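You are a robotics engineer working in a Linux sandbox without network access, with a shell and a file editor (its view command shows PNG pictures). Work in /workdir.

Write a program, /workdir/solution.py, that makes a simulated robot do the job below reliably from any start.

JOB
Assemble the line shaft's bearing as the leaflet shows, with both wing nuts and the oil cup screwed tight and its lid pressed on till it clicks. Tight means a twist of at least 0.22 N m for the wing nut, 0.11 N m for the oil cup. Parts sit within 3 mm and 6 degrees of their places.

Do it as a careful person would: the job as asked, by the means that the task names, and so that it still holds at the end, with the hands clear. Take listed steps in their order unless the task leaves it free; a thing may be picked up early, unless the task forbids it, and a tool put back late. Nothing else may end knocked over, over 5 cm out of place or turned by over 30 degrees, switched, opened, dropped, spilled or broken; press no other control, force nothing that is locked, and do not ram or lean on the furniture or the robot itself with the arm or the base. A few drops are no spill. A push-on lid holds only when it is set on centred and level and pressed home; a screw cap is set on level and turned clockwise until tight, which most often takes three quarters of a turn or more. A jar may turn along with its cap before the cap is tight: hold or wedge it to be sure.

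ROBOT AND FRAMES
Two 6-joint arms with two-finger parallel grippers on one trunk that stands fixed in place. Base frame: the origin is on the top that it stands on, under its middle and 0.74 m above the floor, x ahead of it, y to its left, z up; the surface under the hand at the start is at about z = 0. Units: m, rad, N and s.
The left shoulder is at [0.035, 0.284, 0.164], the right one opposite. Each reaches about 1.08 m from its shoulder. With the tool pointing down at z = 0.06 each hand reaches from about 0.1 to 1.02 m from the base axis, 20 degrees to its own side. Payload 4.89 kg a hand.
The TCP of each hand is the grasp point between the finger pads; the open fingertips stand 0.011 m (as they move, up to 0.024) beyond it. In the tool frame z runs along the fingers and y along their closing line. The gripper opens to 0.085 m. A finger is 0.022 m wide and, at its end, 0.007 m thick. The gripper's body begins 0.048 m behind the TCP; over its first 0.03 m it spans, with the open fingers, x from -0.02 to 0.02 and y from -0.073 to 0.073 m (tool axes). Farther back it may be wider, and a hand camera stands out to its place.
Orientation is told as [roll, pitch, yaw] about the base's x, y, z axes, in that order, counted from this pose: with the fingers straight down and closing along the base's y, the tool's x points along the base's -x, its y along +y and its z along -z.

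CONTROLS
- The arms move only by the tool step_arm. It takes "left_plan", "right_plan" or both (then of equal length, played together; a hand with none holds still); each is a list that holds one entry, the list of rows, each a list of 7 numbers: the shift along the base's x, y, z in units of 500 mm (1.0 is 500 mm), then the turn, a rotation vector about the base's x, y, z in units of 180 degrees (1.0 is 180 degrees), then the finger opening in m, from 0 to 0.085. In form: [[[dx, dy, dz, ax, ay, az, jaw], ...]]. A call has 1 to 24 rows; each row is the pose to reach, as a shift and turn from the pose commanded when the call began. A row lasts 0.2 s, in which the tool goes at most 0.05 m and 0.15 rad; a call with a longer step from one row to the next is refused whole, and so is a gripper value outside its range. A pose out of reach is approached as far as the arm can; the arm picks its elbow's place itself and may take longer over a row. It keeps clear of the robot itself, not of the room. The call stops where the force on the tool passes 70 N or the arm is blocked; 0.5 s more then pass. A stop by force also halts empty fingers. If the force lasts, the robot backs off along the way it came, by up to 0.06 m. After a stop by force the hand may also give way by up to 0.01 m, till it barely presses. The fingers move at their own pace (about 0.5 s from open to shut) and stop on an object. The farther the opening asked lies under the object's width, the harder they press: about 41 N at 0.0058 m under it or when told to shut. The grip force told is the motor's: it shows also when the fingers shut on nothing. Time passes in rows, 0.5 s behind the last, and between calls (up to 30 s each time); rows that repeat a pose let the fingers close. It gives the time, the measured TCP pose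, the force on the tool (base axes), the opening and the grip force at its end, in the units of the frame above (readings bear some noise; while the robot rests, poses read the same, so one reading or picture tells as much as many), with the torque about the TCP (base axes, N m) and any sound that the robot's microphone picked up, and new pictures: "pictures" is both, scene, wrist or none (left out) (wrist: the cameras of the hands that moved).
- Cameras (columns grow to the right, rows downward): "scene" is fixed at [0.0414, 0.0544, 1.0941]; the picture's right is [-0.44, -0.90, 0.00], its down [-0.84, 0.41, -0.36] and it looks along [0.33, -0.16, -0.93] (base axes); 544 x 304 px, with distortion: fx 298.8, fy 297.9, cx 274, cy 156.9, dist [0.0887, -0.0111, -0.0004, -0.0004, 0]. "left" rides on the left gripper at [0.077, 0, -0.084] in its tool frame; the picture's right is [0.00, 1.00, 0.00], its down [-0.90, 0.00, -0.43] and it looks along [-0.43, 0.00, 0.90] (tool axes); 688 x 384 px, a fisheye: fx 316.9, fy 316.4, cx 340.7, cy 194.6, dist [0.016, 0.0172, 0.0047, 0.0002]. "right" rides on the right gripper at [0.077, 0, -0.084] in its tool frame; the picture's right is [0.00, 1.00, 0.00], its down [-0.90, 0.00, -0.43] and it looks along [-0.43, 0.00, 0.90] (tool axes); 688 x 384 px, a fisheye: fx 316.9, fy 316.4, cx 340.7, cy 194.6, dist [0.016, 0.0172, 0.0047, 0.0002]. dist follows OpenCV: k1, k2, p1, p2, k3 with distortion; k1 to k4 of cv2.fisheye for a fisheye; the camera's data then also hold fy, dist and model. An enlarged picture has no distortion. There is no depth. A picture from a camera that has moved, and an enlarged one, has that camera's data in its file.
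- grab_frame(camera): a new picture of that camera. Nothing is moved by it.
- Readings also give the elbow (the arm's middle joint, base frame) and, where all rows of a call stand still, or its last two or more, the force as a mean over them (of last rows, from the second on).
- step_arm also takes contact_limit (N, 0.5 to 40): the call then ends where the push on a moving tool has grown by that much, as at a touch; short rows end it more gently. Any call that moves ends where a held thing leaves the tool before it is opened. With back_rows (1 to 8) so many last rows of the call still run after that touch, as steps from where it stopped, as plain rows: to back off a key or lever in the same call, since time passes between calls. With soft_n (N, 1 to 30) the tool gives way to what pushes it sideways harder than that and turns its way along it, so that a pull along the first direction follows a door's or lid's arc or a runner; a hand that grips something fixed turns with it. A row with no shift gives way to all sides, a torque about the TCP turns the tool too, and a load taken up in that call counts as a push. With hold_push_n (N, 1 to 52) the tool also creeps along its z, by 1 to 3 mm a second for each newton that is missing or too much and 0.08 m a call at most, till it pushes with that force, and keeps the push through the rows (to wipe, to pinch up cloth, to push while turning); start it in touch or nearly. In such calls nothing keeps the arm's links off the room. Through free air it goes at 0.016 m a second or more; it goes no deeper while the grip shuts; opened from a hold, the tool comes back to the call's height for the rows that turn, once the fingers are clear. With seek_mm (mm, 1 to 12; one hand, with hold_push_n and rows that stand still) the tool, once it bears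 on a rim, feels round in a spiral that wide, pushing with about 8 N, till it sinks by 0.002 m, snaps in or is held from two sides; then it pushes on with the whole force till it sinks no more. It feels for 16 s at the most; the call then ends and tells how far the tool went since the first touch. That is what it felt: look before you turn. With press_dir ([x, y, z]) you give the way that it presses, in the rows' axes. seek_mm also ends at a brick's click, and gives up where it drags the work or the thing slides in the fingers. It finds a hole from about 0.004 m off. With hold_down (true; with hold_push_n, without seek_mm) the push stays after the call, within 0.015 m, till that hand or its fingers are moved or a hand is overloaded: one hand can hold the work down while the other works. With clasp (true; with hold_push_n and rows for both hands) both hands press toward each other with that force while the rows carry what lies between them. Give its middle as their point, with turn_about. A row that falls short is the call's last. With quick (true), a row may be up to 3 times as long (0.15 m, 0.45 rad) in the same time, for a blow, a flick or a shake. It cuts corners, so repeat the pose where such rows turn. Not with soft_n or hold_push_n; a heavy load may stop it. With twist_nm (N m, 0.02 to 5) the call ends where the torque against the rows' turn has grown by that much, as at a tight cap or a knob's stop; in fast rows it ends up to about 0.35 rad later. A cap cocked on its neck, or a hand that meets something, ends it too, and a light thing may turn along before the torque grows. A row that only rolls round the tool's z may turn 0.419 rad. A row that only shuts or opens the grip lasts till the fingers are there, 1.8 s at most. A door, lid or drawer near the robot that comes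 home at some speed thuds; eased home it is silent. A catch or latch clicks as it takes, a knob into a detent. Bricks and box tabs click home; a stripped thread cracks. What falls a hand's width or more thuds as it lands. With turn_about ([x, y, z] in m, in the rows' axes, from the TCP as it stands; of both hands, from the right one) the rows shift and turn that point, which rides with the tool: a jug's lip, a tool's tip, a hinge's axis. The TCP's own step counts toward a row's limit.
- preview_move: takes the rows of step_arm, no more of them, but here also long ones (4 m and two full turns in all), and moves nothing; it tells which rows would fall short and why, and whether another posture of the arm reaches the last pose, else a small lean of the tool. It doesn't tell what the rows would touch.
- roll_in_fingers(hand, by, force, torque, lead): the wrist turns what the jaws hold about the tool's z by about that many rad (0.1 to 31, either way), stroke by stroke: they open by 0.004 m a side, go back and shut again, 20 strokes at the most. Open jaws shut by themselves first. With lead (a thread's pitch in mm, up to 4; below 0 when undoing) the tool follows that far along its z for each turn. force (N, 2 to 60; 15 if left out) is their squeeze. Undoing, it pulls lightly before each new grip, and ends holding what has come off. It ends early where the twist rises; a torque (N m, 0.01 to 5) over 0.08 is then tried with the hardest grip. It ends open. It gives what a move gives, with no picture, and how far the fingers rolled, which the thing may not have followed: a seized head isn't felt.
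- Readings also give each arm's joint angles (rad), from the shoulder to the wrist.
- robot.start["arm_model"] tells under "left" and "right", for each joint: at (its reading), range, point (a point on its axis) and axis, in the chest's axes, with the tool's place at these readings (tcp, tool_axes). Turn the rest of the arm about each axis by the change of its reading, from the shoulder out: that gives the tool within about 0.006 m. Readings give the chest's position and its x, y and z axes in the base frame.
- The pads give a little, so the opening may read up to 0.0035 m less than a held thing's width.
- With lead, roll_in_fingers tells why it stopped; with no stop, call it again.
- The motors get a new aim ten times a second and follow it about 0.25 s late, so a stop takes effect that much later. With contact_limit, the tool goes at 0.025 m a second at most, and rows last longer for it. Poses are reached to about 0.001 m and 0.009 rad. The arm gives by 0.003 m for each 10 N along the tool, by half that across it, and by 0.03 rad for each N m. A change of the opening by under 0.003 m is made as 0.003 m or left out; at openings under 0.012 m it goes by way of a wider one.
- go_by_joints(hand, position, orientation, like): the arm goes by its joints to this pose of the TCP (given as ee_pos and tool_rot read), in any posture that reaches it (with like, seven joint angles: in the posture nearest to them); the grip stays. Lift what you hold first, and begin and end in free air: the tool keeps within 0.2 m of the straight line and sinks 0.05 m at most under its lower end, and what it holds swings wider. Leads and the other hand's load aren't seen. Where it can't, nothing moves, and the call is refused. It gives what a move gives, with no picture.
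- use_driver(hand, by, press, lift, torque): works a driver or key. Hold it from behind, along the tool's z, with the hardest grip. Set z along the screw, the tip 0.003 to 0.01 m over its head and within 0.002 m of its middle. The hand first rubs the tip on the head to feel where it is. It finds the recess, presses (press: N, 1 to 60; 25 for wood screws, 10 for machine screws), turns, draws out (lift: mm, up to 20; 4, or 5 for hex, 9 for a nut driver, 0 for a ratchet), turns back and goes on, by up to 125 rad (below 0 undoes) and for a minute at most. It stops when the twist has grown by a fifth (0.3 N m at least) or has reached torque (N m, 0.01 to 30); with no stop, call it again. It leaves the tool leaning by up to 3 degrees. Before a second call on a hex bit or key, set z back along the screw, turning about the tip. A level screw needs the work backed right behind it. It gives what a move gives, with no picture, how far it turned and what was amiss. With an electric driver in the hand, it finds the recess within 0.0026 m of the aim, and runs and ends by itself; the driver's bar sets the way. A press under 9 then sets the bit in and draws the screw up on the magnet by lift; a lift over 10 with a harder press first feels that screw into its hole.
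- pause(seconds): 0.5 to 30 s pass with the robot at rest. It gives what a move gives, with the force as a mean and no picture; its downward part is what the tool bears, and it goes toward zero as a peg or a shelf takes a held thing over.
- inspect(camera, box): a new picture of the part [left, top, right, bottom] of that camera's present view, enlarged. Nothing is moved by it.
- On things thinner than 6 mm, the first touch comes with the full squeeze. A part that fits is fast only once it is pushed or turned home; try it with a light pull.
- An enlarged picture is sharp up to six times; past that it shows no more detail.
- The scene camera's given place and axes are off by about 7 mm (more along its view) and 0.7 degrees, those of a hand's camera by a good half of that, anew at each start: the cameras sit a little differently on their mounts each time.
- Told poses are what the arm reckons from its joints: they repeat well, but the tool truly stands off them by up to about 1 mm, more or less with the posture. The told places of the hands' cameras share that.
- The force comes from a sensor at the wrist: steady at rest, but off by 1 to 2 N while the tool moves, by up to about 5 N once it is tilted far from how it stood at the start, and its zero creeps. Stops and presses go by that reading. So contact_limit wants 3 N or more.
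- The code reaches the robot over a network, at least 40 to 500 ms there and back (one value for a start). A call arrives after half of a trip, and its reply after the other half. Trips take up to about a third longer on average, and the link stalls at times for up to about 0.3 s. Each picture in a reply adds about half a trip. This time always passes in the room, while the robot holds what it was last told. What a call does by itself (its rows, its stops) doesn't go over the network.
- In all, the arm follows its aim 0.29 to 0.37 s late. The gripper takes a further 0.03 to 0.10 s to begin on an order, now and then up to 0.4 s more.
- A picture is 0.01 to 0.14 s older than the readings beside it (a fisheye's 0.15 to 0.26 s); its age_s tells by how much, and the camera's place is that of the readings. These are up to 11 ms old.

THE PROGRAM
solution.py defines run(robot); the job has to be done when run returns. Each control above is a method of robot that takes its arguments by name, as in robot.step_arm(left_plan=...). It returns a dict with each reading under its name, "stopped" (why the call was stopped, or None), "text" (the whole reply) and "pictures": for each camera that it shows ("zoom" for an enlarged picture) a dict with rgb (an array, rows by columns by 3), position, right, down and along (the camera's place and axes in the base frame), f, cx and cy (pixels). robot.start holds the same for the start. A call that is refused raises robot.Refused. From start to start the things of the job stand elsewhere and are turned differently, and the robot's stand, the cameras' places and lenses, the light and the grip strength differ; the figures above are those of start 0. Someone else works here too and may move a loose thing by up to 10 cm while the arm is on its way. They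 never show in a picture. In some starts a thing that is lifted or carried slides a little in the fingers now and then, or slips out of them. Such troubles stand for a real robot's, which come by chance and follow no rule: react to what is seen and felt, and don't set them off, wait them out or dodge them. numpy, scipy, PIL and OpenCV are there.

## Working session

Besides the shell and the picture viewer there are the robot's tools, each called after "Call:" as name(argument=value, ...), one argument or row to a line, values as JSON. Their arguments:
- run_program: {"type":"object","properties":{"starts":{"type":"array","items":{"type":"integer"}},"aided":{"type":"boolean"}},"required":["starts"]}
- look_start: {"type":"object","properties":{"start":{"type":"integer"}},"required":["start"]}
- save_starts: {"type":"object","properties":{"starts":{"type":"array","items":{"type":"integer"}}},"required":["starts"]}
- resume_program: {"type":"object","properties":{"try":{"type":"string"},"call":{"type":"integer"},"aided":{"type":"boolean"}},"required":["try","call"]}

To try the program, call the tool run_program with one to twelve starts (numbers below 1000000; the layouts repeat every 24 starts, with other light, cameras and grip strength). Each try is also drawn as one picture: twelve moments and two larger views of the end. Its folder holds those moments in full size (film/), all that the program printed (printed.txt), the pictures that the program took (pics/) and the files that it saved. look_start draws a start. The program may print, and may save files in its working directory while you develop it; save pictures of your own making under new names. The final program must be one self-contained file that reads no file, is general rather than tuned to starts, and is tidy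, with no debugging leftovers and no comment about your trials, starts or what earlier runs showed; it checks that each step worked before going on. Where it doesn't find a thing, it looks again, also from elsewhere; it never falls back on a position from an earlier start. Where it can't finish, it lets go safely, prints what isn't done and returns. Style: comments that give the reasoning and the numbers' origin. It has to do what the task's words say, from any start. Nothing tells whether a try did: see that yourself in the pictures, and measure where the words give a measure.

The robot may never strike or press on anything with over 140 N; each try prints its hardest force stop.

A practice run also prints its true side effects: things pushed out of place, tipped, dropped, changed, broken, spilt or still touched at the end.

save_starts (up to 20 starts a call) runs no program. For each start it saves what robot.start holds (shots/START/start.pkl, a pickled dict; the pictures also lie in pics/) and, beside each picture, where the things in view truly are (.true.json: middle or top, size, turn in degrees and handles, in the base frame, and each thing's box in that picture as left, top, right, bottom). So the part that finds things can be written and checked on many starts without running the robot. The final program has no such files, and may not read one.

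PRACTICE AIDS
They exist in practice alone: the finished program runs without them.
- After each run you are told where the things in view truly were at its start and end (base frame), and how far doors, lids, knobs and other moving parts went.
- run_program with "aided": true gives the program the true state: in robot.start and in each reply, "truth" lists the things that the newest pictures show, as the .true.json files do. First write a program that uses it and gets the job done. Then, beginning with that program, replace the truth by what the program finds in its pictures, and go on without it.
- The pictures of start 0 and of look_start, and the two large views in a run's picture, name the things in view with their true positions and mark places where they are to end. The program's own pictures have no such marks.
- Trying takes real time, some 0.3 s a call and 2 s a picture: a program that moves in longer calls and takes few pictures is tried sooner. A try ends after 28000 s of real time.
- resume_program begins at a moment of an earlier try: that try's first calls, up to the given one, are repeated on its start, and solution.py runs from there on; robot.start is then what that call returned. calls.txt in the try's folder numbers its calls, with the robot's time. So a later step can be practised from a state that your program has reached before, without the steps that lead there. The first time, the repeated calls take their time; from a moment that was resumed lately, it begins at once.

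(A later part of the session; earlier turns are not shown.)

```bash
cd /workdir; cat dev/p1_geometry.py dev/p2_models.py
```

```text
import collections
import contextlib
import functools
import itertools
import operator
import re

import cv2
import numpy as np
from scipy import ndimage
from scipy.sparse import csgraph
from scipy.spatial.transform import Rotation

MM = 0.001
X, Y, Z = np.eye(3)
first = operator.itemgetter(0)


# ------------------------------------------------------------------ geometry

def unit(v):
    v = np.asarray(v, float)
    return v / (np.linalg.norm(v, axis=-1, keepdims=True) + 1e-12)


def turn(vector):
    return Rotation.from_rotvec(vector).as_matrix()


def rotvec(R):
    return Rotation.from_matrix(R).as_rotvec()


def pose(R=np.eye(3), p=(0, 0, 0)):
    """A 4 x 4 pose, or a stack of them."""
    R, p = np.asarray(R), np.asarray(p)
    T = np.zeros(np.broadcast_shapes(R.shape[:-2], p.shape[:-1]) + (4, 4))
    T[..., :3, :3], T[..., :3, 3], T[..., 3, 3] = R, p, 1
    return T


def shift(v):
    return pose(p=v)


def spin(vector):
    return pose(turn(vector))


def back(tool, by):
    """A tool's pose drawn back along its fingers."""
    return tool @ shift(-by * Z)


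def screwed(T, axis, by, pitch=0.0):
    """A pose turned clockwise about the plumb line through a point, sinking as on a thread."""
    by = np.asarray(by)[..., None]
    return shift(axis - by * pitch / (2 * np.pi) * Z) @ spin(-by * Z) @ shift(-axis) @ T


def inv(T):
    return np.linalg.inv(T)


def apply(T, points):
    """Points carried by a pose; a stack of poses gives a stack of point sets."""
    points = np.asarray(points)
    origin = T[..., :3, 3] if points.ndim == 1 else T[..., None, :3, 3]
    return points @ np.swapaxes(T[..., :3, :3], -1, -2) + origin


def frame(y, z, p=(0, 0, 0)):
    """The pose with this z axis whose y axis lies nearest to the one given."""
    z = unit(z)
    x = unit(np.cross(y, z))
    return pose(np.stack(np.broadcast_arrays(x, np.cross(z, x), z), -1), p)


def angle(a, b):
    return np.arccos(np.clip(np.sum(unit(a) * unit(b), -1), -1, 1))


def gap(A, B):
    """Distance and angle between two poses."""
    return (np.linalg.norm(A[:3, 3] - B[:3, 3]),
            np.linalg.norm(rotvec(A[:3, :3] @ B[:3, :3].T)))


def shares(steps):
    """Even steps from 0, which is left out, to 1."""
    steps = max(1, int(np.ceil(steps)))
    return np.arange(1, steps + 1) / steps


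def between(A, B, share):
    """The poses at such shares of the straight way from A to B."""
    s = np.asarray(share)[..., None]
    R = turn(s * rotvec(B[:3, :3] @ A[:3, :3].T)) @ A[:3, :3]
    return pose(R, A[:3, 3] + s * (B[:3, 3] - A[:3, 3]))


def heading(a):
    return np.stack([np.cos(a), np.sin(a), np.zeros_like(a)], -1)


def circle(count):
    return np.arange(count) * 2 * np.pi / count


def sphere(count):
    """Directions spread evenly all round (a Fibonacci lattice)."""
    k = np.arange(count)
    z = 1 - (2 * k + 1) / count
    return heading(k * np.pi * (3 - 5 ** 0.5)) * np.sqrt(1 - z * z)[:, None] + z[:, None] * Z


# -------------------------------------------------------------------- shapes

def outline_distance(outline, points):
    """Signed distance of 2-d points from a polygon, below zero inside."""
    nearest = np.full(points.shape[:-1], np.inf)
    inside = np.zeros(points.shape[:-1], bool)
    for a, b in zip(outline, np.roll(outline, -1, 0)):
        e, d = b - a, points - a
        s = np.clip(d @ e / (e @ e), 0, 1)
        nearest = np.minimum(nearest, np.linalg.norm(d - s[..., None] * e, axis=-1))
        if e[1]:
            crosses = (a[1] > points[..., 1]) != (b[1] > points[..., 1])
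            inside ^= crosses & (d[..., 0] < d[..., 1] * e[0] / e[1])
    return np.where(inside, -nearest, nearest)


class Solid:
    """An outline (mm) drawn out from low to high or, without them, spun about an axis.

    Drawn out along z it is given as (x, y), along y as (x, z); spun, as (radius, height).
    """
    FACETS = 40

    def __init__(self, outline, low=None, high=None, axis='z', at=(0, 0, 0)):
        outline = np.array(outline, float) * MM
        if cv2.contourArea(outline.astype(np.float32), oriented=True) < 0:
            outline = outline[::-1]
        self.outline = outline
        self.span = None if low is None else (low * MM, high * MM)
        self.order = [0, 1, 2] if axis == 'z' else [0, 2, 1]
        self.at = np.array(at) * MM

    def edges(self):
        """Each edge as its two ends and the normals of the two faces that meet there."""
        o = self.outline
        along = unit(np.roll(o, -1, 0) - o)
        normal = np.stack([along[:, 1], -along[:, 0]], 1)
        found = []
        for a, b, before, n in zip(o, np.roll(o, -1, 0), np.roll(normal, 1, 0), normal):
            if self.span:
                low, high = self.span
                found += [[(*a, low), (*a, high), (*before, 0), (*n, 0)],
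                          [(*a, low), (*b, low), (*n, 0), -Z], [(*a, high), (*b, high), (*n, 0), Z]]
                continue
            half = np.pi / self.FACETS
            for t in circle(self.FACETS):
                def spun(v, by):
                    return v[0] * np.cos(t + by), v[0] * np.sin(t + by), v[1]
                if a[0] > 0:
                    found.append([spun(a, -half), spun(a, half), spun(before, 0), spun(n, 0)])
                if a[0] + b[0] > 0 and abs(n[0]) > 0.05:
                    found.append([spun(a, 0), spun(b, 0), spun(n, -half), spun(n, half)])
        found = np.array(found)[..., self.order]
        found[:, :2] += self.at
        return found

    def distance(self, axes):
        """Signed distance on the grid that three coordinate lists span."""
        u, v, w = (axes[k] - self.at[k] for k in self.order)
        if self.span:
            flat = outline_distance(self.outline, np.stack(np.meshgrid(u, v, indexing='ij'), -1))
            flat = flat[:, :, None].astype(np.float32)
            end = np.maximum(self.span[0] - w, w - self.span[1]).astype(np.float32)
            d = (np.hypot(np.maximum(flat, 0), np.maximum(end, 0))
                 + np.minimum(np.maximum(flat, end), 0))
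        else:
            # The axis is no surface, so the outline's points on it are moved past it.
            outline = np.where((self.outline[:, :1] == 0) & [True, False], -1.0, self.outline)
            radius, step = np.hypot(u[:, None], v), 0.1 * MM
            radii = np.arange(0, radius.max() + 2 * step, step)
            table = outline_distance(outline, np.stack(np.meshgrid(radii, w, indexing='ij'), -1))
            d = table.astype(np.float32)[np.rint(radius / step).astype(int)]
        return d.transpose(self.order)


class Shape:
    """A rigid thing: points along its edges to match with pictures, and a distance grid
    that tells what is hidden and what would collide.

    It looks the same 'fold' times in a turn about its z axis (0: it is round), and with
    'flips' also upside down. 'only' picks the edge points that are to be matched.
    """
    SIGHTS = sphere(400)

    def __init__(self, solids, holes=(), voxel=0.5 * MM, spacing=MM, fold=2, flips=False, only=None):
        self.fold, self.flips, self.sketches = fold, flips, {}
        edges = np.concatenate([s.edges() for s in solids])
        corners = edges[:, :2].reshape(-1, 3)
        self.low, self.high = corners.min(0), corners.max(0)
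        self.middle = (self.low + self.high) / 2
        self.radius = np.linalg.norm(corners - self.middle, axis=1).max()
        self.voxel, self.origin = voxel, self.low - 12 * voxel
        axes = [np.arange(a, b + 12.5 * voxel, voxel) for a, b in zip(self.origin, self.high)]
        self.grid = solids[0].distance(axes)
        for s in solids[1:]:
            self.grid = np.minimum(self.grid, s.distance(axes))
        for s in holes:
            self.grid = np.maximum(self.grid, -s.distance(axes))
            rims = s.edges()
            rims[:, 2:] *= -1
            rims[:, 2:, 2] *= -1
            edges = np.concatenate([edges, rims])
        self.grid = np.ascontiguousarray(self.grid)

        a, b, n1, n2 = edges.transpose(1, 0, 2)
        length = np.linalg.norm(b - a, axis=1)
        count = np.maximum(1, np.rint(length / spacing)).astype(int)
        k = np.repeat(np.arange(len(edges)), count)
        s = np.concatenate([(np.arange(c) + 0.5) / c for c in count])
        points = a[k] + s[:, None] * (b - a)[k]
        outward = unit(n1 + n2)[k]
        # Edges that lie buried where two solids join are dropped.
        keep = ((self.distance(points + 1.2 * voxel * outward) > 0.3 * voxel)
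                & (np.abs(self.distance(points)) < voxel))
        keep &= only(points) if only else True
        k = k[keep]
        self.points, self.outward = points[keep], outward[keep]
        self.tangent, self.normals = unit(b - a)[k], (n1[k], n2[k])
        self.length = (length / count)[k]
        self.sharp = angle(n1, n2)[k] > np.radians(28)
        cell = np.floor(self.points / (self.radius / 6)).astype(int)
        self.skin = self.points[np.unique(cell, axis=0, return_index=True)[1]]

    def distance(self, points):
        """Signed distance from the surface; outside the grid a close lower bound."""
        index = (points.reshape(-1, 3) - self.origin) / self.voxel
        within = np.clip(index, 0, np.array(self.grid.shape) - 1)
        d = ndimage.map_coordinates(self.grid, within.T, order=1, prefilter=False)
        beyond = np.linalg.norm(index - within, axis=1) * self.voxel
        rim = 12 * self.voxel
        d = np.where(beyond > 0, np.sqrt(d * d + beyond * (beyond + 2 * rim)), d)
        return d.reshape(points.shape[:-1])

    def hides(self, points, eye):
        """Whether the shape stands between each of the points and the eye."""
        ray = unit(eye - points)
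        with np.errstate(divide='ignore', invalid='ignore'):
            ends = np.stack([self.low - points, self.high - points]) / ray
        enter = np.maximum(np.nanmax(ends.min(0), 1), 0)
        leave = np.minimum(np.nanmin(ends.max(0), 1), np.linalg.norm(eye - points, axis=1))
        hidden = leave > enter
        s = enter[hidden, None] + (leave - enter)[hidden, None] * np.linspace(0.15, 1, 24) ** 2
        probes = points[hidden, None] + s[..., None] * ray[hidden, None]
        index = np.rint((probes - self.origin) / self.voxel).astype(int)
        hidden[hidden] = (self.grid[tuple(index.transpose(2, 0, 1))] < -0.4 * self.voxel).any(1)
        return hidden

    def visible(self, eye, every=1):
        """Which edge points show from the eye, and which of these lie on a contour."""
        sight = eye - self.points
        front1, front2 = (np.sum(n * sight, 1) > 0 for n in self.normals)
        contour = front1 != front2
        k = np.flatnonzero(contour | (self.sharp & front1))[::every]
        k = k[~self.hides(self.points[k] + 0.7 * self.voxel * self.outward[k], eye)]
        return k, contour[k]

    def sketch(self, sight, count=48):
        """A few edge points that stand for the look from one of SIGHTS, and the length of
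        edge that shows from there."""
        if sight not in self.sketches:
            direction = self.SIGHTS[sight]
            k, contour = self.visible(self.middle + 0.27 * direction, 2)
            length = self.length[k] * np.linalg.norm(np.cross(self.tangent[k], direction), axis=1)
            run = np.cumsum(np.r_[0, length * np.where(contour, 1.0, 0.6)])
            chosen = np.r_[0, k][np.searchsorted(run, (np.arange(count) + 0.5) / count * run[-1])]
            self.sketches[sight] = chosen, run[-1]
        return self.sketches[sight]

    def twins(self, steps=24):
        """The poses, in its own frame, in which it looks the same."""
        turns = spin(circle(self.fold or steps)[:, None] * Z)
        if self.flips:
            flip = shift(self.middle) @ spin(np.pi * X) @ shift(-self.middle)
            turns = np.concatenate([turns, turns @ flip])
        return turns

    def apart(self, A, B):
        """How far the shape's rim is from pose to pose, whichever way round it is."""
        moved = np.linalg.norm(apply(A, self.middle) - apply(B, self.middle), axis=-1)
        R = np.swapaxes(A[..., None, :3, :3], -1, -2) @ B[..., None, :3, :3] @ self.twins(60)[:, :3, :3]
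        cosine = (np.trace(R, axis1=-2, axis2=-1).max(-1) - 1) / 2
        return moved + self.radius * np.arccos(np.clip(cosine, -1, 1))


def box(x, y, z, at=(0, 0, 0)):
    """A block of x by y mm about a middle, between the two heights z."""
    corners = np.array([(-1, -1), (1, -1), (1, 1), (-1, 1)]) * (x / 2, y / 2)
    return Solid(corners, *z, at=at)


def mirrored(half):
    """A whole outline from its half at x above 0."""
    return list(half) + [(-x, z) for x, z in half[::-1]]


def hexagon(radius, start=0.0):
    return radius * heading(circle(6) + start)[:, :2]


def ring(inner, outer, low, high, at=(0, 0, 0)):
    return Solid([(inner, low), (outer, low), (outer, high), (inner, high)], at=at)




def half_octagon(across):
    """The outline of a half brass: half an octagon, less the 25.6 mm bore."""
    a, b = across / 2, across / 2 * np.tan(np.pi / 8)
    bore = 12.8 * heading(np.linspace(0, -np.pi, 17))[:, :2]
    return [(-a, 0), (-a, -b), (-b, -a), (b, -a), (a, -b), (a, 0)] + bore.tolist()


@functools.cache
def shapes():
    """The kit, in mm, as measured from the hand cameras' pictures. Each part's z axis points
    up when it is mounted, except the shaft's, which runs along it."""
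    stud = [(0, 60), (5, 60), (5, 98.6), (4, 100), (0, 100)]
    block = mirrored([(8, 46), (19.3, 57.3), (19.3, 65.2), (76, 65.2), (76, 30)])
    shaft = [(12.5, 29), (17.8, 29), (17.8, 34.8), (12.5, 34.8), (12.5, 54), (11.5, 55), (0, 55)]
    spacer = [(5.55, 0), (12.4, 0), (13.05, 0.6), (13.05, 11.4), (12.4, 12), (5.55, 12)]
    yoke = mirrored([(8.5, 7), (16, 0), (74.8, 0), (74.8, 11.8), (40, 11.8), (22, 20.7)])
    hub = [(5.3, 0.9), (6.15, 0), (10, 0), (8.85, 11), (5.3, 11)]
    wing = [(8.6, 2), (21.9, 12.1), (21.8, 21), (18, 24.8), (12.2, 23.9), (7, 11)]
    cup = [(0, 0), (3.6, 0), (3.6, 7), (8, 7), (8, 11.7), (14.9, 15.9), (14.9, 38), (12.65, 38),
           (12.65, 18), (0, 18)]
    lid = [(0, 0), (11.5, 0), (12.45, 1), (12.45, 6), (16, 6), (16, 9), (7, 11), (7, 20),
           (5.5, 23), (0, 23)]
    peg = [(0, 9), (4.4, 9), (4.4, 17), (3.2, 18.5), (0, 18.5)]
    board = box(199.5, 219.5, (0, 10))
    cradles = [box(8, width, (9, top), (x, -62 + y, 0)) for x in (-5, 85)
               for width, top, y in ((52, 19, 0), (6, 29.5, -16), (6, 29.5, 16))]
    easel = Solid([(-97, 0), (97, 0), (97, 265), (75, 265)], -210, 210, 'y')
    fine, coarse = dict(voxel=0.35 * MM, spacing=0.7 * MM), dict(voxel=MM, spacing=1.5 * MM)
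    rough = dict(voxel=4 * MM, spacing=4 * MM, fold=1)

    def low_front(points):
        return (points[:, 0] < 0.66 * points[:, 2] - 0.095) & (points[:, 2] < 0.1)

    return {
        'pedestal': Shape(
            [box(240, 130, (0, 22)), box(208, 55, (22, 35)), Solid(block, -20, 20, 'y')]
            + [Solid(stud, at=(x, 0, 0)) for x in (-60, 60)]
            + [Solid(hexagon(8.7), 31, 38.5, at=(x, 0, 0)) for x in (-91.5, 91.5)], **coarse),
        'leaflet': Shape([easel], only=low_front, **rough),
        # Only its corners tell whether it has been moved sideways.
        'leaflet corners': Shape([easel], only=lambda p: low_front(p) & (abs(p[:, 1]) > 0.17), **rough),
        'left board': Shape([board, *cradles] + [Solid(peg, at=(-62, y, 0)) for y in (-5, 55)],
                            fold=1, **coarse),
        'right board': Shape([board, ring(4.1, 14.1, 9, 20, (74, 30, 0)), ring(12, 19.1, 9, 20, (74, -50, 0))]
                             + [Solid(peg, at=(30, y, 0)) for y in (-10, 70)], fold=1, **coarse),
        'brass': Shape([Solid(half_octagon(38), -20.9, 20.9, 'y'),
                        Solid(half_octagon(49.7), 20.8, 25.9, 'y'),
                        Solid(half_octagon(49.7), -25.9, -20.8, 'y')]),
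        'shaft': Shape([Solid(shaft + [(r, -z) for r, z in shaft[::-1]])], fold=0, flips=True),
        'spacer': Shape([Solid(spacer)], fold=0, flips=True, **fine),
        'yoke': Shape([Solid(yoke, -19.7, 19.7, 'y'), ring(4.1, 14, 15, 38.3)],
                      [ring(0, 5.75, 0, 11.8, (x, 0, 0)) for x in (-60, 60)]),
        'nut': Shape([Solid(hub), Solid(wing, -2.1, 2.1, 'y'),
                      Solid([(-x, z) for x, z in wing], -2.1, 2.1, 'y')], **fine),
        'cup': Shape([Solid(cup), Solid(hexagon(10), 6, 11)], fold=6, **fine),
        'lid': Shape([Solid(lid)], fold=0, **fine),
    }
```

```bash
cd /workdir; cat dev/p3_arm.py dev/p4_view.py
```

```text
# ---------------------------------------------------------------------- arms

# Link lengths, as robot.start['arm_model'] gives them: upper arm, forearm, the offsets of
# upper arm and wrist from the first axis, the wrist's cross link, and wrist to TCP.
UPPER_ARM, FOREARM, UPPER_OFFSET, WRIST_OFFSET, WRIST_LINK, TOOL = (
    0.425, 0.392, 0.138, 0.134, 0.100, 0.242)
DOWN = np.diag([-1.0, 1.0, -1.0])  # the tool's axes at roll = pitch = yaw = 0
WIDE = 0.085
ROW_SHIFT, ROW_TURN = 0.045, 0.14  # just under what one row may do


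def fingertip(jaw):
    """How far the fingertips stand beyond the TCP. They swing on 57.5 mm links, which gives
    the stated 11 mm when open and 24 mm when shut."""
    return np.sqrt(0.0575 ** 2 - (jaw / 2 - 0.0057) ** 2) - 0.033


@functools.lru_cache(64)
def gripper_boxes(jaw):
    """The hand as boxes (pose in the tool frame, half sizes), measured in the other hand's
    pictures. The two pads come first."""
    tip, y = fingertip(jaw), jaw / 2
    swing = (WIDE - jaw) / WIDE

    def link(a, b, width, thickness, s):
        a, b = (np.array([0, s * v[0], v[1]]) for v in (a, b))
        return frame(Y, b - a, (a + b) / 2), (width / 2, thickness / 2, np.linalg.norm(b - a) / 2)

    hinge, knuckle = (y + 0.0075, tip - 0.0445), (y + 0.0255, tip - 0.051)
    outer = (0.0635 - 0.008 * swing, -0.094 + 0.024 * swing)
    links = [((y + 0.0035, tip - 0.0375), (y + 0.0035, tip), 0.022, 0.007),
             ((y + 0.010, tip - 0.040), (y + 0.010, tip - 0.006), 0.015, 0.007),
             ((y + 0.001, tip - 0.0445), (knuckle[0] + 0.004, knuckle[1]), 0.028, 0.015),
             ((0.0132, -0.077), hinge, 0.036, 0.013), (outer, knuckle, 0.026, 0.013)]
    return [link(*v, s) for v in links for s in (1, -1)] + [
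        (shift([0, 0, -0.068]), (0.020, 0.036, 0.020)),  # palm
        (shift([0, 0, -0.130]), (0.038, 0.042, 0.045)),  # body
        (shift([-0.045, 0, -0.104]), (0.010, 0.020, 0.020)),  # plug
        (pose(turn(-0.445 * Y), [0.082, 0, -0.098]), (0.015, 0.022, 0.014))]  # camera


@functools.lru_cache(64)
def gripper_points(jaw):
    """Points on the hand's surface, densest on the fingertips."""
    found = []
    for k, (T, half) in enumerate(gripper_boxes(jaw)):
        spacing = 0.0045 if k < 2 else 0.007 if k < 4 else 0.012 if k < 10 else 0.02
        axes = [np.linspace(-h, h, int(np.ceil(2 * h / spacing)) + 1) for h in half]
        grid = np.stack(np.meshgrid(*axes), -1).reshape(-1, 3)
        found.append(apply(T, grid[(np.abs(grid) > np.array(half) - 1e-6).any(1)]))
    return np.concatenate(found)


def gripper_distance(jaw, points, skip=0):
    """Distance of points (tool frame) from the hand, leaving out its first boxes."""
    nearest = np.full(points.shape[:-1], np.inf)
    for T, half in gripper_boxes(jaw)[skip:]:
        d = np.abs(apply(inv(T), points)) - half
        outside = np.linalg.norm(np.maximum(d, 0), axis=-1)
        nearest = np.minimum(nearest, outside + np.minimum(d.max(-1), 0))
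    return nearest


class Kinematics:
    """One arm in the posture it starts in: elbow up, wrist not flipped."""

    # Spheres along the links: from joint, to joint, radius, count. The joints are numbered
    # as joints() returns them. The first 16 spheres are base, shoulder and upper arm, the
    # last 12 the wrist's end and the hand.
    LINKS = [(0, 1, 0.068, 3), (1, 2, 0.062, 3), (2, 3, 0.056, 10), (3, 4, 0.058, 3),
             (4, 5, 0.043, 10), (5, 6, 0.043, 4), (6, 7, 0.043, 3), (7, 8, 0.042, 5),
             (9, 9, 0.022, 1), (10, 11, 0.022, 3), (12, 13, 0.022, 3)]
    RADII = np.concatenate([[r] * n for _, _, r, n in LINKS])

    def __init__(self, start, name):
        model = start['arm_model'][name]
        self.side = -1 if name == 'left' else 1
        self.base = np.array(start['chest position']) + model['point'][0]
        self.limits = np.delete(np.array(model['range']), 2, 0) + [0.03, -0.03]
        # Stay clear of the stretched elbow and of the wrist's singular postures.
        self.limits[2, 0], self.limits[4] = 0.3, (0.25, np.pi - 0.25)

    def joints(self, q):
        """The tool's pose, and the joints' places from the foot to the fingers."""
        q = np.moveaxis(np.asarray(q), -1, 0)[..., None]
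        ahead = heading(self.side * q[0][..., 0])
        across = np.cross(Z, ahead)
        aside = self.side * across

        def leaning(a):
            return ahead * np.sin(a) + Z * np.cos(a)

        pitch = q[1] + q[2] - q[3]
        link = leaning(pitch + np.pi / 2)
        z = -leaning(pitch) * np.sin(q[4]) + aside * np.cos(q[4])
        x = -link * np.cos(q[5]) - self.side * np.cross(z, link) * np.sin(q[5])
        y = np.cross(z, x)
        shoulder = self.base + UPPER_OFFSET * aside
        elbow = shoulder + UPPER_ARM * leaning(q[1])
        inner = elbow - 0.131 * aside
        wrist = inner + FOREARM * leaning(q[1] + q[2])
        cross = wrist + (WRIST_OFFSET - 0.007) * aside
        hub = cross + WRIST_LINK * link
        tcp = hub + TOOL * z
        places = [self.base * (1, 1, 0.2) + 0 * z, self.base + 0 * z, shoulder, elbow, inner,
                  wrist, cross, hub, tcp - 0.1 * z, tcp + 0.08 * x - 0.098 * z,
                  tcp + 0.05 * y - 0.075 * z, tcp + 0.03 * y,
                  tcp - 0.05 * y - 0.075 * z, tcp - 0.03 * y]
        return pose(np.stack([x, y, z], -1), tcp), places

    def spheres(self, q):
        T, at = self.joints(q)
        return T, np.stack([at[a] + s * (at[b] - at[a]) for a, b, _, n in self.LINKS
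                            for s in np.linspace(0, 1, n)], -2)

    def allowed(self, q):
        """Within the joints' ranges, with the wrist ahead of the first axis."""
        pitch = q[..., 1] + q[..., 2] - q[..., 3]
        reach = (UPPER_ARM * np.sin(q[..., 1]) + FOREARM * np.sin(q[..., 1] + q[..., 2])
                 + WRIST_LINK * np.cos(pitch))
        return ((q > self.limits[:, 0]) & (q < self.limits[:, 1])).all(-1) & (reach > 0.05)

    def solve(self, T):
        """Joint angles for tool poses; not a number where there are none."""
        x, z = T[..., :3, 0], T[..., :3, 2]
        hub = T[..., :3, 3] - TOOL * z - self.base
        with np.errstate(invalid='ignore'):
            reach = np.sqrt(hub[..., 0] ** 2 + hub[..., 1] ** 2 - WRIST_OFFSET ** 2)
            yaw = np.arctan2(hub[..., 1], hub[..., 0]) - np.arctan2(self.side * WRIST_OFFSET, reach)
            ahead = heading(yaw)
            bend = np.arccos(self.side * np.sum(np.cross(Z, ahead) * z, -1))
            pitch = np.arctan2(-np.sum(z * ahead, -1), -z[..., 2])
            link = ahead * np.cos(pitch)[..., None] - Z * np.sin(pitch)[..., None]
            roll = self.side * np.arctan2(-np.sum(x * np.cross(z, link), -1), -np.sum(x * link, -1))
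            u, v = reach - WRIST_LINK * np.cos(pitch), hub[..., 2] + WRIST_LINK * np.sin(pitch)
            elbow = np.arccos((u * u + v * v - UPPER_ARM ** 2 - FOREARM ** 2)
                              / (2 * UPPER_ARM * FOREARM))
            lift = np.arctan2(u, v) - np.arctan2(FOREARM * np.sin(elbow),
                                                 UPPER_ARM + FOREARM * np.cos(elbow))
        q = np.stack([self.side * yaw, lift, elbow, lift + elbow - pitch, bend, roll], -1)
        return np.where(self.allowed(q)[..., None], q, np.nan)

    def self_clearance(self, spheres):
        """How far the arm is from where the robot refuses to fold it further. The spare
        gaps are those at which preview_move begins to object."""
        least = np.inf
        for a, b, spare in ((slice(32, None), slice(0, 16), 0.025), (slice(24, 32), slice(0, 3), 0.042),
                            (slice(40, None), slice(19, 28), 0.02)):
            d = np.linalg.norm(spheres[..., a, None, :] - spheres[..., None, b, :], axis=-1)
            d -= self.RADII[a, None] + self.RADII[b] + spare
            least = np.minimum(least, d.min((-1, -2)))
        return least


LENS = frame([-0.9025, 0, -0.4307], [-0.4307, 0, 0.9025], [0.077, 0, -0.0845])


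# ------------------------------------------------------- pictures and fitting

class View:
    """An enlarged picture from a hand's camera, with where the hand stood."""

    def __init__(self, picture, arm):
        self.rgb, self.arm = picture['rgb'], arm
        self.f, self.centre = picture['f'], np.array([picture['cx'], picture['cy']])
        self.told = frame(picture['down'], picture['along'], picture['position'])
        self.hands = [(a.tool.copy(), a.width) for a in (arm, arm.other)]
        self.tool = self.hands[0][0]
        self.slopes = {}

    @property
    def T(self):
        return self.told @ self.arm.mount

    @property
    def eye(self):
        return self.T[:3, 3]

    def project(self, points):
        local = apply(inv(self.T), points)
        return self.f * local[..., :2] / np.maximum(local[..., 2:], 1e-3) + self.centre

    def rays(self, pixels):
        local = (np.asarray(pixels, float) - self.centre) / self.f
        return unit(np.concatenate([local, np.ones_like(local[..., :1])], -1)) @ self.T[:3, :3].T

    def ground(self, pixels, height):
        """Where the pixels' rays meet a level plane."""
        rays = self.rays(pixels)
        return self.eye + rays * (height - self.eye[2]) / np.minimum(rays[..., 2:], -1e-3)

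    def shows(self, points):
        """Whether points lie in the picture with neither hand before them."""
        pixels = self.project(points)
        seen = ((pixels > 3) & (pixels < np.array(self.rgb.shape[1::-1]) - 4)).all(-1)
        return seen & ~hands_hide(self.hands, self.eye, points)

    def image(self, level):
        """The picture halved so many times."""
        return cv2.pyrDown(self.image(level - 1)) if level else self.rgb.astype(np.float32)

    def slope(self, level):
        if level not in self.slopes:
            self.slopes[level] = colour_slopes(self.image(level))
        return self.slopes[level]


def hands_hide(hands, eye, points):
    """Whether a finger or palm of the hands (pose, opening) is between eye and points."""
    hidden = np.zeros(points.shape[:-1], bool)
    for tool, jaw in hands:
        own = np.linalg.norm(apply(inv(tool), eye) - LENS[:3, 3]) < 0.02
        for T, half in gripper_boxes(jaw)[:11 if own else None]:
            back = inv(tool @ T)
            start = apply(back, eye)
            ray = apply(back, points) - start + 1e-12
            a, b = (-np.array(half) - start) / ray, (half - start) / ray
            enter, leave = np.minimum(a, b).max(-1), np.maximum(a, b).min(-1)
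            hidden |= (enter < leave) & (enter < 0.995) & (leave > 0)
    return hidden


def colour_slopes(image):
    """Gradients of log brightness and of two log colour ratios. Logarithms make them
    independent of the exposure; the ratios count more because shadows hardly change them."""
    mix = np.array([[1 / 3, 1 / 3, 1 / 3], [2.5, -2.5, 0], [0, 1.5, -1.5]], np.float32)
    logs = cv2.transform(np.log(cv2.GaussianBlur(image, (0, 0), 0.9) + 10), mix)
    return [cv2.Sobel(logs, cv2.CV_32F, *d, scale=1 / 8) for d in ((1, 0), (0, 1))]


def sample(image, pixels):
    pixels = np.asarray(pixels, np.float32)
    return cv2.remap(image, pixels[..., 0], pixels[..., 1], cv2.INTER_LINEAR,
                     borderMode=cv2.BORDER_REPLICATE)


FAINT = 0.035  # a colour gradient, per pixel, between wood grain and a part's edge


class Edges:
    """The edges of a shape that one view should show."""

    def __init__(self, view, shape, T, others=(), most=260):
        self.view = view
        every = max(1, int(np.count_nonzero(shape.sharp) / (2.2 * most)))
        k, contour = shape.visible(apply(inv(T), view.eye), every)
        world = apply(T, shape.points[k])
        seen = view.shows(world)
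        for other in others:
            back = inv(other.T)
            seen[seen] = ~other.shape.hides(apply(back, world[seen]), apply(back, view.eye))
        self.share = seen.mean() if len(k) else 0.0
        self.pixel = np.linalg.norm(apply(T, shape.middle) - view.eye) / view.f  # its size there
        self.index, self.contour = k[seen], contour[seen]
        self.points, self.tangent = shape.points[self.index], shape.tangent[self.index]
        self.weight = shape.length[self.index] * np.where(self.contour, 1.0, 0.6)
        self.weight /= max(self.weight.sum(), 1e-9)

    def search(self, T, reach):
        """Look to both sides of each edge point for the picture's edge. Gives the points, the
        way across them, how far along that the edge lies, and how clear it is (0 to 1)."""
        view = self.view
        points = apply(T, self.points)
        across = unit(np.cross(self.tangent @ T[:3, :3].T, points - view.eye))
        pixels = view.project(points)
        step = view.project(points + reach * across) - pixels
        size = np.median(np.linalg.norm(step, axis=1))
        level = int(np.clip(np.log2(size / 3.0), 0, 3))
        s = np.linspace(-1, 1, 17)
        where = (pixels[:, None] + s[:, None] * step[:, None]) / 2 ** level
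        gx, gy = (sample(g, where) for g in view.slope(level))
        nx, ny = unit(step).T[:, :, None, None]
        normal = np.sum((gx * nx + gy * ny) ** 2, -1)
        total = np.sum(gx * gx + gy * gy, -1)
        strength = np.sqrt(normal)
        clear = (normal / (total + 1e-9)) ** 3 * normal / (normal + FAINT ** 2)
        left, mid, right = strength[:, :-2], strength[:, 1:-1], strength[:, 2:]
        merit = clear[:, 1:-1] * ((mid >= left) & (mid >= right)) * np.exp(-1.5 * s[1:-1] ** 2)
        rows, best = np.arange(len(points)), (merit * mid ** 0.3).argmax(1)
        a, b, c = left[rows, best], mid[rows, best], right[rows, best]
        fine = np.clip((c - a) / (2 * (2 * b - a - c) + 1e-9), -0.5, 0.5)
        return points, across, (s[best + 1] + fine / 8) * reach, merit[rows, best]


def fit(things, views, reaches, others=(), calibrate=False, wobble=0.4 * MM):
    """Move the things till their edges lie on the pictures' edges.

    Each thing has a shape, a pose T and 'leeway': how far its pose may stray from where it
    began, as three angles and three shifts in its own axes. Every view may be off by about
    'wobble', as the arms' reckoning is. With 'calibrate' the cameras' mounts are fitted too.
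    Sets each thing's 'match', the mean clearness of its edges.
    """
    arms = list({v.arm.name: v.arm for v in views}.values()) if calibrate else []
    first_view, first_arm = 6 * len(things), 6 * len(things) + 3 * len(views)
    leeway = np.concatenate([t.leeway for t in things] + [[wobble] * 3] * len(views)
                            + [[0.01] * 3 + [0.005] * 3] * len(arms))
    state = np.zeros(len(leeway))
    state[first_arm:] = [x for a in arms for x in (*rotvec(a.mount[:3, :3]), *a.mount[:3, 3])]
    for n, reach in enumerate(reaches):
        if n % 3 == 0:
            pairs = [(i, j, Edges(v, t.shape, t.T, [o for o in others if o is not t]))
                     for i, t in enumerate(things) for j, v in enumerate(views)]
            pairs = [p for p in pairs if len(p[2].points) >= 12]
        if not pairs:
            break
        rows, offsets, weights, matches = [], [], [], np.zeros((len(things), 2))
        for i, j, edges in pairs:
            thing, slot = things[i], slice(first_view + 3 * j, first_view + 3 * j + 3)
            wide = max(reach, 2 * edges.pixel)
            points, across, offset, clear = edges.search(shift(state[slot]) @ thing.T, wide)
            row = np.zeros((len(points), len(state)))
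            local = across @ thing.T[:3, :3]
            row[:, 6 * i:6 * i + 6] = np.hstack([np.cross(edges.points - thing.shape.middle, local), local])
            row[:, slot] = across
            if calibrate:
                k, T = first_arm + 6 * arms.index(views[j].arm), views[j].T
                local = across @ T[:3, :3]
                row[:, k:k + 6] = -np.hstack([np.cross(apply(inv(T), points), local), local])
            rows.append(row / wide)
            offsets.append(offset / wide)
            # Neighbouring points err alike, so a whole outline counts as 60 readings.
            weights.append(60 * edges.share * edges.weight * clear / 0.3 ** 2)
            matches[i] += edges.share * (edges.weight @ clear), edges.share
        J, r, w = np.concatenate(rows), np.concatenate(offsets), np.concatenate(weights)
        step = np.zeros(len(state))
        for scale in (1.0, 0.4, 0.25):
            trust = w / (1 + ((r - J @ step) / scale) ** 2)
            step = np.linalg.solve(J.T @ (J * trust[:, None]) + np.diag(leeway ** -2.0),
                                   J.T @ (trust * r) - state / leeway ** 2)
        state += step
        for thing, d, (total, share) in zip(things, step[:first_view].reshape(-1, 6), matches):
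            middle = thing.shape.middle
            thing.T = thing.T @ shift(middle + d[3:]) @ spin(d[:3]) @ shift(-middle)
            thing.match, thing.shown = total / max(share, 1e-6), share
        for arm, d in zip(arms, step[first_arm:].reshape(-1, 6)):
            arm.mount = arm.mount @ pose(turn(d[:3]), d[3:])
    return state[first_view:first_arm].reshape(-1, 3)
```

```bash
cd /workdir; cat dev/p5_motion.py
```

```text
# ----------------------------------------------------------- room and motion

class Trouble(Exception):
    """A step did not work; the caller may look again and try anew."""


class Thing:
    """Something on the table, with its shape and pose."""

    def __init__(self, kind, T, leeway=None):
        self.kind, self.shape, self.T = kind, shapes()[kind], T
        # No picture tells how a round part is turned about its axis.
        self.leeway = leeway or (0.5, 0.5, 0.5 if self.shape.fold else 1e-4, 0.02, 0.02, 0.02)
        self.match = self.shown = 0.0

    @property
    def middle(self):
        return apply(self.T, self.shape.middle)

    def distance(self, points):
        return self.shape.distance(apply(inv(self.T), points))


FAR = 0.06  # distances from things are only worked out up to this


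def distance_from(things, points, far=FAR):
    """Distance of points from the table top and the things on it."""
    nearest = np.minimum(points[..., 2], far)
    low, high = (bound(points.reshape(-1, 3), 0, initial=start) for bound, start in ((np.min, 9), (np.max, -9)))
    for thing in things:
        if np.linalg.norm(np.clip(thing.middle, low, high) - thing.middle) > thing.shape.radius + far:
            continue
        local = apply(inv(thing.T), points)
        close = ((local > thing.shape.low - far) & (local < thing.shape.high + far)).all(-1)
        if close.any():
            nearest[close] = np.minimum(nearest[close], thing.shape.distance(local[close]))
    return nearest


def distance_from_unseen(things, points):
    """Distance of points from the room that isn't surveyed: behind the leaflet, and where the
    table ends 0.3 m beyond the boards' middles. Furniture there is taken to be 0.2 m high."""
    inside = 0.75 - points[..., 0]
    for board in [t for t in things if 'board' in t.kind]:
        inside = np.minimum(inside, 0.3 + np.sign(board.middle[1]) * (board.middle[1] - points[..., 1]))
    return np.maximum(inside, points[..., 2] - 0.2)


# The scene camera's pole, as spheres: its foot at the origin, then leaning back.
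POLE = np.array([(0, 0, 0.03, 0.05), (0.015, 0, 0.075, 0.045)]
                + [(-0.22 * h, 0, 0.1 + h, 0.028) for h in np.arange(0, 0.7, 0.04)])


JOINT_COST = np.array([0.5, 0.5, 0.4, 0.25, 0.25, 0.12])  # about metres of travel per radian
BODY_GAP = 0.015
SETTLE = 1.0  # the arm creeps on for about a second after a move, and pictures lag
STAND_OFF = 0.05  # the last stretch to a grasp is made straight, after a look from its start
SPARES = (0.006, 0.003)  # opening to spare at each side of a part: usually, and in a tight spot
RELEASE = 0.003  # and in letting go


class Arm(Kinematics):
    """Moves one arm and keeps its readings."""

    def __init__(self, robot, name, things):
        super().__init__(robot.start, name)
        self.robot, self.name, self.things = robot, name, things
        self.other = None
        self.lens = robot.start['pictures'][name]
        self.mount = np.eye(4)  # where the camera truly sits, from where it is told to be
        self.held = self.grip = None  # the part in the hand, and its pose in the tool frame
        self.span = None  # its width between the pads
        self.jaw = WIDE
        self.heard = []
        self.rest = pose(DOWN, (0.33, -0.5 * self.side, 0.33))  # out of the other arm's way
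        self.read(robot.start)
        self.aim = self.tool  # the pose last commanded; rows count from it

    def read(self, reply):
        def value(key):
            return np.array(reply[f'{self.name}_{key}'])
        self.tool = pose(Rotation.from_euler('xyz', value('tool_rot')).as_matrix() @ DOWN,
                         value('ee_pos'))
        self.q = np.delete(value('joint angles'), 2)
        self.width = float(value('gripper_width'))
        self.force, self.torque = value('contact_force'), value('torque')
        if self.held:
            self.held.T = self.tool @ self.grip

    def call(self, control, **arguments):
        try:
            reply = getattr(self.robot, control)(**arguments)
        except self.robot.Refused as refusal:
            raise Trouble(f'the robot refused: {refusal}') from None
        self.heard += re.findall('heard: (.*)', reply['text'])
        self.read(reply)
        self.other.read(reply)
        return reply

    def pause(self, seconds):
        return self.call('pause', seconds=seconds)

    def rows(self, poses):
        poses = np.array(poses)
        turns = rotvec(poses[:, :3, :3] @ self.aim[:3, :3].T) / np.pi
        shifts = (poses[:, :3, 3] - self.aim[:3, 3]) / 0.5
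        rows = np.hstack([shifts, turns, np.full((len(poses), 1), self.jaw)])
        return {self.name + '_plan': [rows.tolist()]}

    def follow(self, poses, **options):
        """Play the poses as rows. Gives the last reply."""
        while len(poses):
            # A row tells its turn from the call's start, so a call has to stay under half a turn.
            turns = np.cumsum([gap(a, b)[1] for a, b in zip([self.aim, *poses], poses[:24])])
            count = np.count_nonzero(turns < 3.0)
            reply = self.call('step_arm', **self.rows(poses[:count]), **options)
            start, self.aim, poses = self.aim, poses[count - 1], poses[count:]
            reply['stopped'] = reply['stopped'] or 'out of reach' * ('out of reach' in reply['text'])
            # After a touch the robot aims at where it got to on the line; after other stops,
            # at where it stands.
            if "row's line" in reply['stopped']:
                way, gone = (self.aim - start)[:3, 3], (self.tool - start)[:3, 3]
                self.aim = between(start, self.aim, gone @ way / (way @ way + 1e-12))
                break
            if reply['stopped'] or 'hold_push_n' in options:
                self.aim = self.tool
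                break
        return reply

    def line(self, T, step=ROW_SHIFT, **options):
        """Go straight to a pose, in rows of the given length."""
        count = np.max(np.divide(gap(self.aim, T), (step, ROW_TURN)))
        return self.follow(between(self.aim, T, shares(count)), **options)

    def arrive(self, T):
        """Go straight to a pose in free air, and make up for what the arm stays short of it."""
        self.line(T, 0.01)
        self.follow([self.aim] * 2)
        if gap(self.tool, T)[0] > MM:
            self.aim = self.tool
            self.line(T, 0.01)

    def feel_to(self, T, step, limit=6):
        """Go straight to a pose, but no further than a touch. The force sensor may stop a move
        without one, so it is tried twice. Gives how much of the way is left."""
        for _ in range(2):
            if not self.line(T, step, contact_limit=limit)['stopped'] or gap(self.aim, T)[0] < 0.003:
                break
        return gap(self.aim, T)[0]

    def rolled(self, T):
        """How far the wrist is rolled clockwise from where it would be at a pose."""
        return self.side * (self.q[5] - self.solve(T)[5])

    def set_jaw(self, jaw):
        self.jaw = float(np.clip(jaw, 0, WIDE))
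        return self.follow([self.aim] * 2)

    def check_load(self):
        """If the fingers have shut further, the part is gone. It is first looked for straight below."""
        if self.held and self.width < max(0.002, self.span - 0.007):
            part, self.held = self.held, None
            below = shift(np.arange(0, 0.5, 0.002)[:, None] * -Z) @ part.T
            room = distance_from([t for t in self.things if t is not part], apply(below, part.shape.skin))
            part.T = below[np.argmax(room.min(1) < -0.002)]
            raise Trouble(f'the {part.kind} has slipped out')

    def carry(self, T, step=ROW_SHIFT):
        """Go straight to a pose with a part in the hand."""
        reply = self.line(T, step)
        self.check_load()
        if reply['stopped']:
            raise Trouble(f'the {self.name} arm was stopped: {reply["stopped"]}')

    def withdraw(self, by=STAND_OFF):
        self.line(back(self.aim, by), 0.01)

    def let_go(self, spare=RELEASE, by=STAND_OFF):
        self.held = None
        self.set_jaw(self.span + 2 * spare)
        self.withdraw(by)

    def park(self):
        if max(gap(self.aim, self.rest)) > 0.02:
            self.travel(self.rest)

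    def clearances(self, q, things=None, other=None):
        """For postures: the gap to the robot itself, of the links to the room, and of the
        hand and its load to the room. 'other' is the other arm's posture, if not the present."""
        things = [t for t in (self.things if things is None else things) if t is not self.held]
        T, spheres = self.spheres(q)
        radii, points = self.RADII, gripper_points(round(self.width, 3))[::6]
        if self.held:
            middle = apply(self.grip, self.held.shape.middle)
            spheres = np.concatenate([spheres, apply(T, middle)[..., None, :]], -2)
            radii = np.append(radii, self.held.shape.radius)
            points = np.vstack([points, apply(self.grip, self.held.shape.skin[::4])])
        other = self.other.spheres(self.other.q if other is None else other)[1]
        fixed = np.vstack([POLE, np.c_[other, self.RADII + 0.01]])
        apart = np.linalg.norm(spheres[..., 3:, None, :] - fixed[:, :3], axis=-1)
        body = np.minimum((apart - radii[3:, None] - fixed[:, 3]).min((-1, -2)) - 0.025,
                          self.self_clearance(spheres[..., :len(self.RADII), :]))
        links = np.minimum((distance_from(things, spheres[..., 8:41, :], 0.1) - radii[8:41]).min(-1),
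                           (distance_from_unseen(things, spheres[..., 26:42, :]) - radii[26:42]).min(-1))
        return body, links, distance_from(things, apply(T, points)).min(-1)

    def route(self, goal, count=40):
        """Postures from here to the goal's, by the shortest way that keeps its distance.

        The ends may lie close to things; away from them the wanted gap grows to 35 mm, which
        leaves room for a thing that has been moved."""
        ends = np.array([self.q, goal])
        tools = self.joints(ends)[0]
        at_ends = np.array(self.clearances(ends))
        # Waypoints: the ends drawn back and raised, and postures mixed from these at random.
        random = np.random.default_rng(count)
        near = self.solve(np.concatenate([shift(up * Z) @ back(tools, by) for by in (0, 0.06, 0.13)
                                          for up in (0, 0.04, 0.09, 0.16, 0.25) if by + up]))
        near = np.vstack([ends, near[self.allowed(near)]])
        a, b = random.choice(near, (2, count))
        mixed = a + random.random(a.shape) * (b - a)
        upright = np.array([0, -0.15, 1.65, 1.5, np.pi / 2, 0])
        mixed[:, 1:5] += random.random((count, 1)) ** 2 * (upright - mixed)[:, 1:5]
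        mixed += random.normal(0, 0.15, mixed.shape)
        nodes = np.vstack([near, mixed[self.allowed(mixed)]])

        def leg(a, b):
            return np.linspace(a, b, int(np.abs((b - a) * JOINT_COST).max() / 0.015) + 2)

        def free(q):
            away = np.linalg.norm(self.joints(q)[0][:, None, :3, 3] - tools[:, :3, 3], axis=-1)
            wanted = (at_ends[:, None] - 0.003 + 0.2 * away).min(-1)
            wanted = np.minimum(wanted, [[BODY_GAP], [0.035], [0.035]])
            near_end = np.abs(q[:, None] - ends).max(-1).min(-1) < 0.15
            return (np.array(self.clearances(q)) >= wanted).all(0) & (self.allowed(q) | near_end)

        nodes = np.vstack([ends, nodes[2:][free(nodes[2:])]])
        cost = np.linalg.norm((nodes[:, None] - nodes) * JOINT_COST, axis=-1) + 0.02
        checked = set()
        for _ in range(4 * count):
            before = csgraph.dijkstra(cost, indices=1, return_predecessors=True)[1]
            if before[0] < 0:
                break
            way = [0]
            while way[-1] != 1:
                way.append(before[way[-1]])
            for a, b in zip(way, way[1:]):
                if (a, b) not in checked and not free(leg(nodes[a], nodes[b])).all():
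                    cost[a, b] = cost[b, a] = np.inf
                    break
                checked.add((a, b))
            else:
                return np.vstack([leg(nodes[a], nodes[b]) for a, b in zip(way, way[1:])])
        if count < 200:
            return self.route(goal, 200)
        raise Trouble(f'no free way for the {self.name} arm')

    def travel(self, T):
        """Go to a pose through free air."""
        for _ in range(2):
            goal = self.solve(T)
            if np.isnan(goal).any():
                raise Trouble(f'a pose is out of reach of the {self.name} arm')
            poses = self.joints(self.route(goal))[0]
            poses[0], poses[-1] = self.aim, T
            rows = [self.aim]
            for here, ahead in zip(poses, [*poses[1:], None]):
                if ahead is None or np.max(np.divide(gap(rows[-1], ahead), (ROW_SHIFT, ROW_TURN))) > 1:
                    count = np.max(np.divide(gap(rows[-1], here), (ROW_SHIFT, ROW_TURN)))
                    rows += list(between(rows[-1], here, shares(count)))
            reply = self.follow(rows[1:])
            self.check_load()
            if reply['stopped']:
                raise Trouble(f'the {self.name} arm was stopped: {reply["stopped"]}')
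            if gap(self.tool, T)[0] < 0.006 and gap(self.tool, T)[1] < 0.04:
                return
            self.pause(1.0)
            self.aim = self.tool
        raise Trouble(f'the {self.name} arm did not arrive')

    def picture(self, point, half):
        """An enlarged picture of so much room to each side of a point."""
        local = apply(inv(self.tool @ LENS @ self.mount), point)
        lens, off_axis = self.lens, angle(local, Z)
        radius = off_axis * np.polyval([*lens['dist'][::-1], 1], off_axis ** 2) * lens['f']
        centre = radius * unit(local[:2]) + (lens['cx'], lens['cy'])
        size = np.array(lens['rgb'].shape[1::-1])
        # Past six times an enlargement shows no more.
        reach = np.clip(np.arctan2(half, np.linalg.norm(local)) * lens['f'], size[0] / 12, size[1] / 2)
        centre = np.clip(centre, reach, size - reach)
        corners = np.rint(np.r_[centre - reach, centre + reach]).astype(int).tolist()
        return View(self.robot.inspect(camera=self.name, box=corners)['pictures']['zoom'], self)

    def viewpoints(self, point, distance, slants, rolls=12):
        """Tool poses whose camera looks at the point from these slants off the vertical, with
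        the point well clear of the fingers; and their postures."""
        sights = np.array([np.sin(s) * heading(a) - np.cos(s) * Z for s in slants
                           for a in circle(12 if s else 1)])
        cameras = frame(heading(circle(rolls))[:, None], sights, point - distance * sights)
        tools = (cameras @ spin(-0.2 * X) @ inv(LENS)).reshape(-1, 4, 4)
        q = self.solve(tools)
        valid = ~np.isnan(q).any(1)
        return tools[valid], q[valid]

    def look(self, point, half, distance=0.22, slants=(0, 0.3, 0.55), cost=None):
        """Move the camera to a handy place and take an enlarged picture of a point.
        'cost' rates tool poses beside the length of the way to them."""
        for away, leaning in ((distance, slants), (1.4 * distance, (0, 0.3, 0.6, 0.9))):
            tools, q = self.viewpoints(point, away, leaning)
            order = np.argsort(np.linalg.norm((q - self.q) * JOINT_COST, axis=1) + (cost(tools) if cost else 0))
            for batch in np.array_split(order, len(order) // 20 + 1):
                body, links, hand = self.clearances(q[batch])
                for k in batch[(body > BODY_GAP + 0.005) & (links > 0.035) & (hand > 0.03)]:
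                    if self.in_sight(q[k], point):
                        self.travel(tools[k])
                        self.pause(SETTLE)
                        return self.picture(point, half)
        raise Trouble(f'the {self.name} camera finds no place to look from')

    def in_sight(self, q, point):
        """Whether no arm and no tall thing stands between the camera and the point."""
        T, spheres = self.spheres(q)
        sight = np.linspace(apply(T, LENS[:3, 3]), point, 14)[2:-2]
        links = np.vstack([spheres[:32], self.other.spheres(self.other.q)[1][:41]])
        radii = np.r_[self.RADII[:32], self.RADII[:41]]
        tall = [t for t in self.things if t.shape.radius > 0.1 and t.distance(np.array([point])) > 0.01]
        return ((np.linalg.norm(sight[:, None] - links, axis=-1) - radii).min() > 0.015
                and distance_from(tall, sight).min() > 0.006)
```

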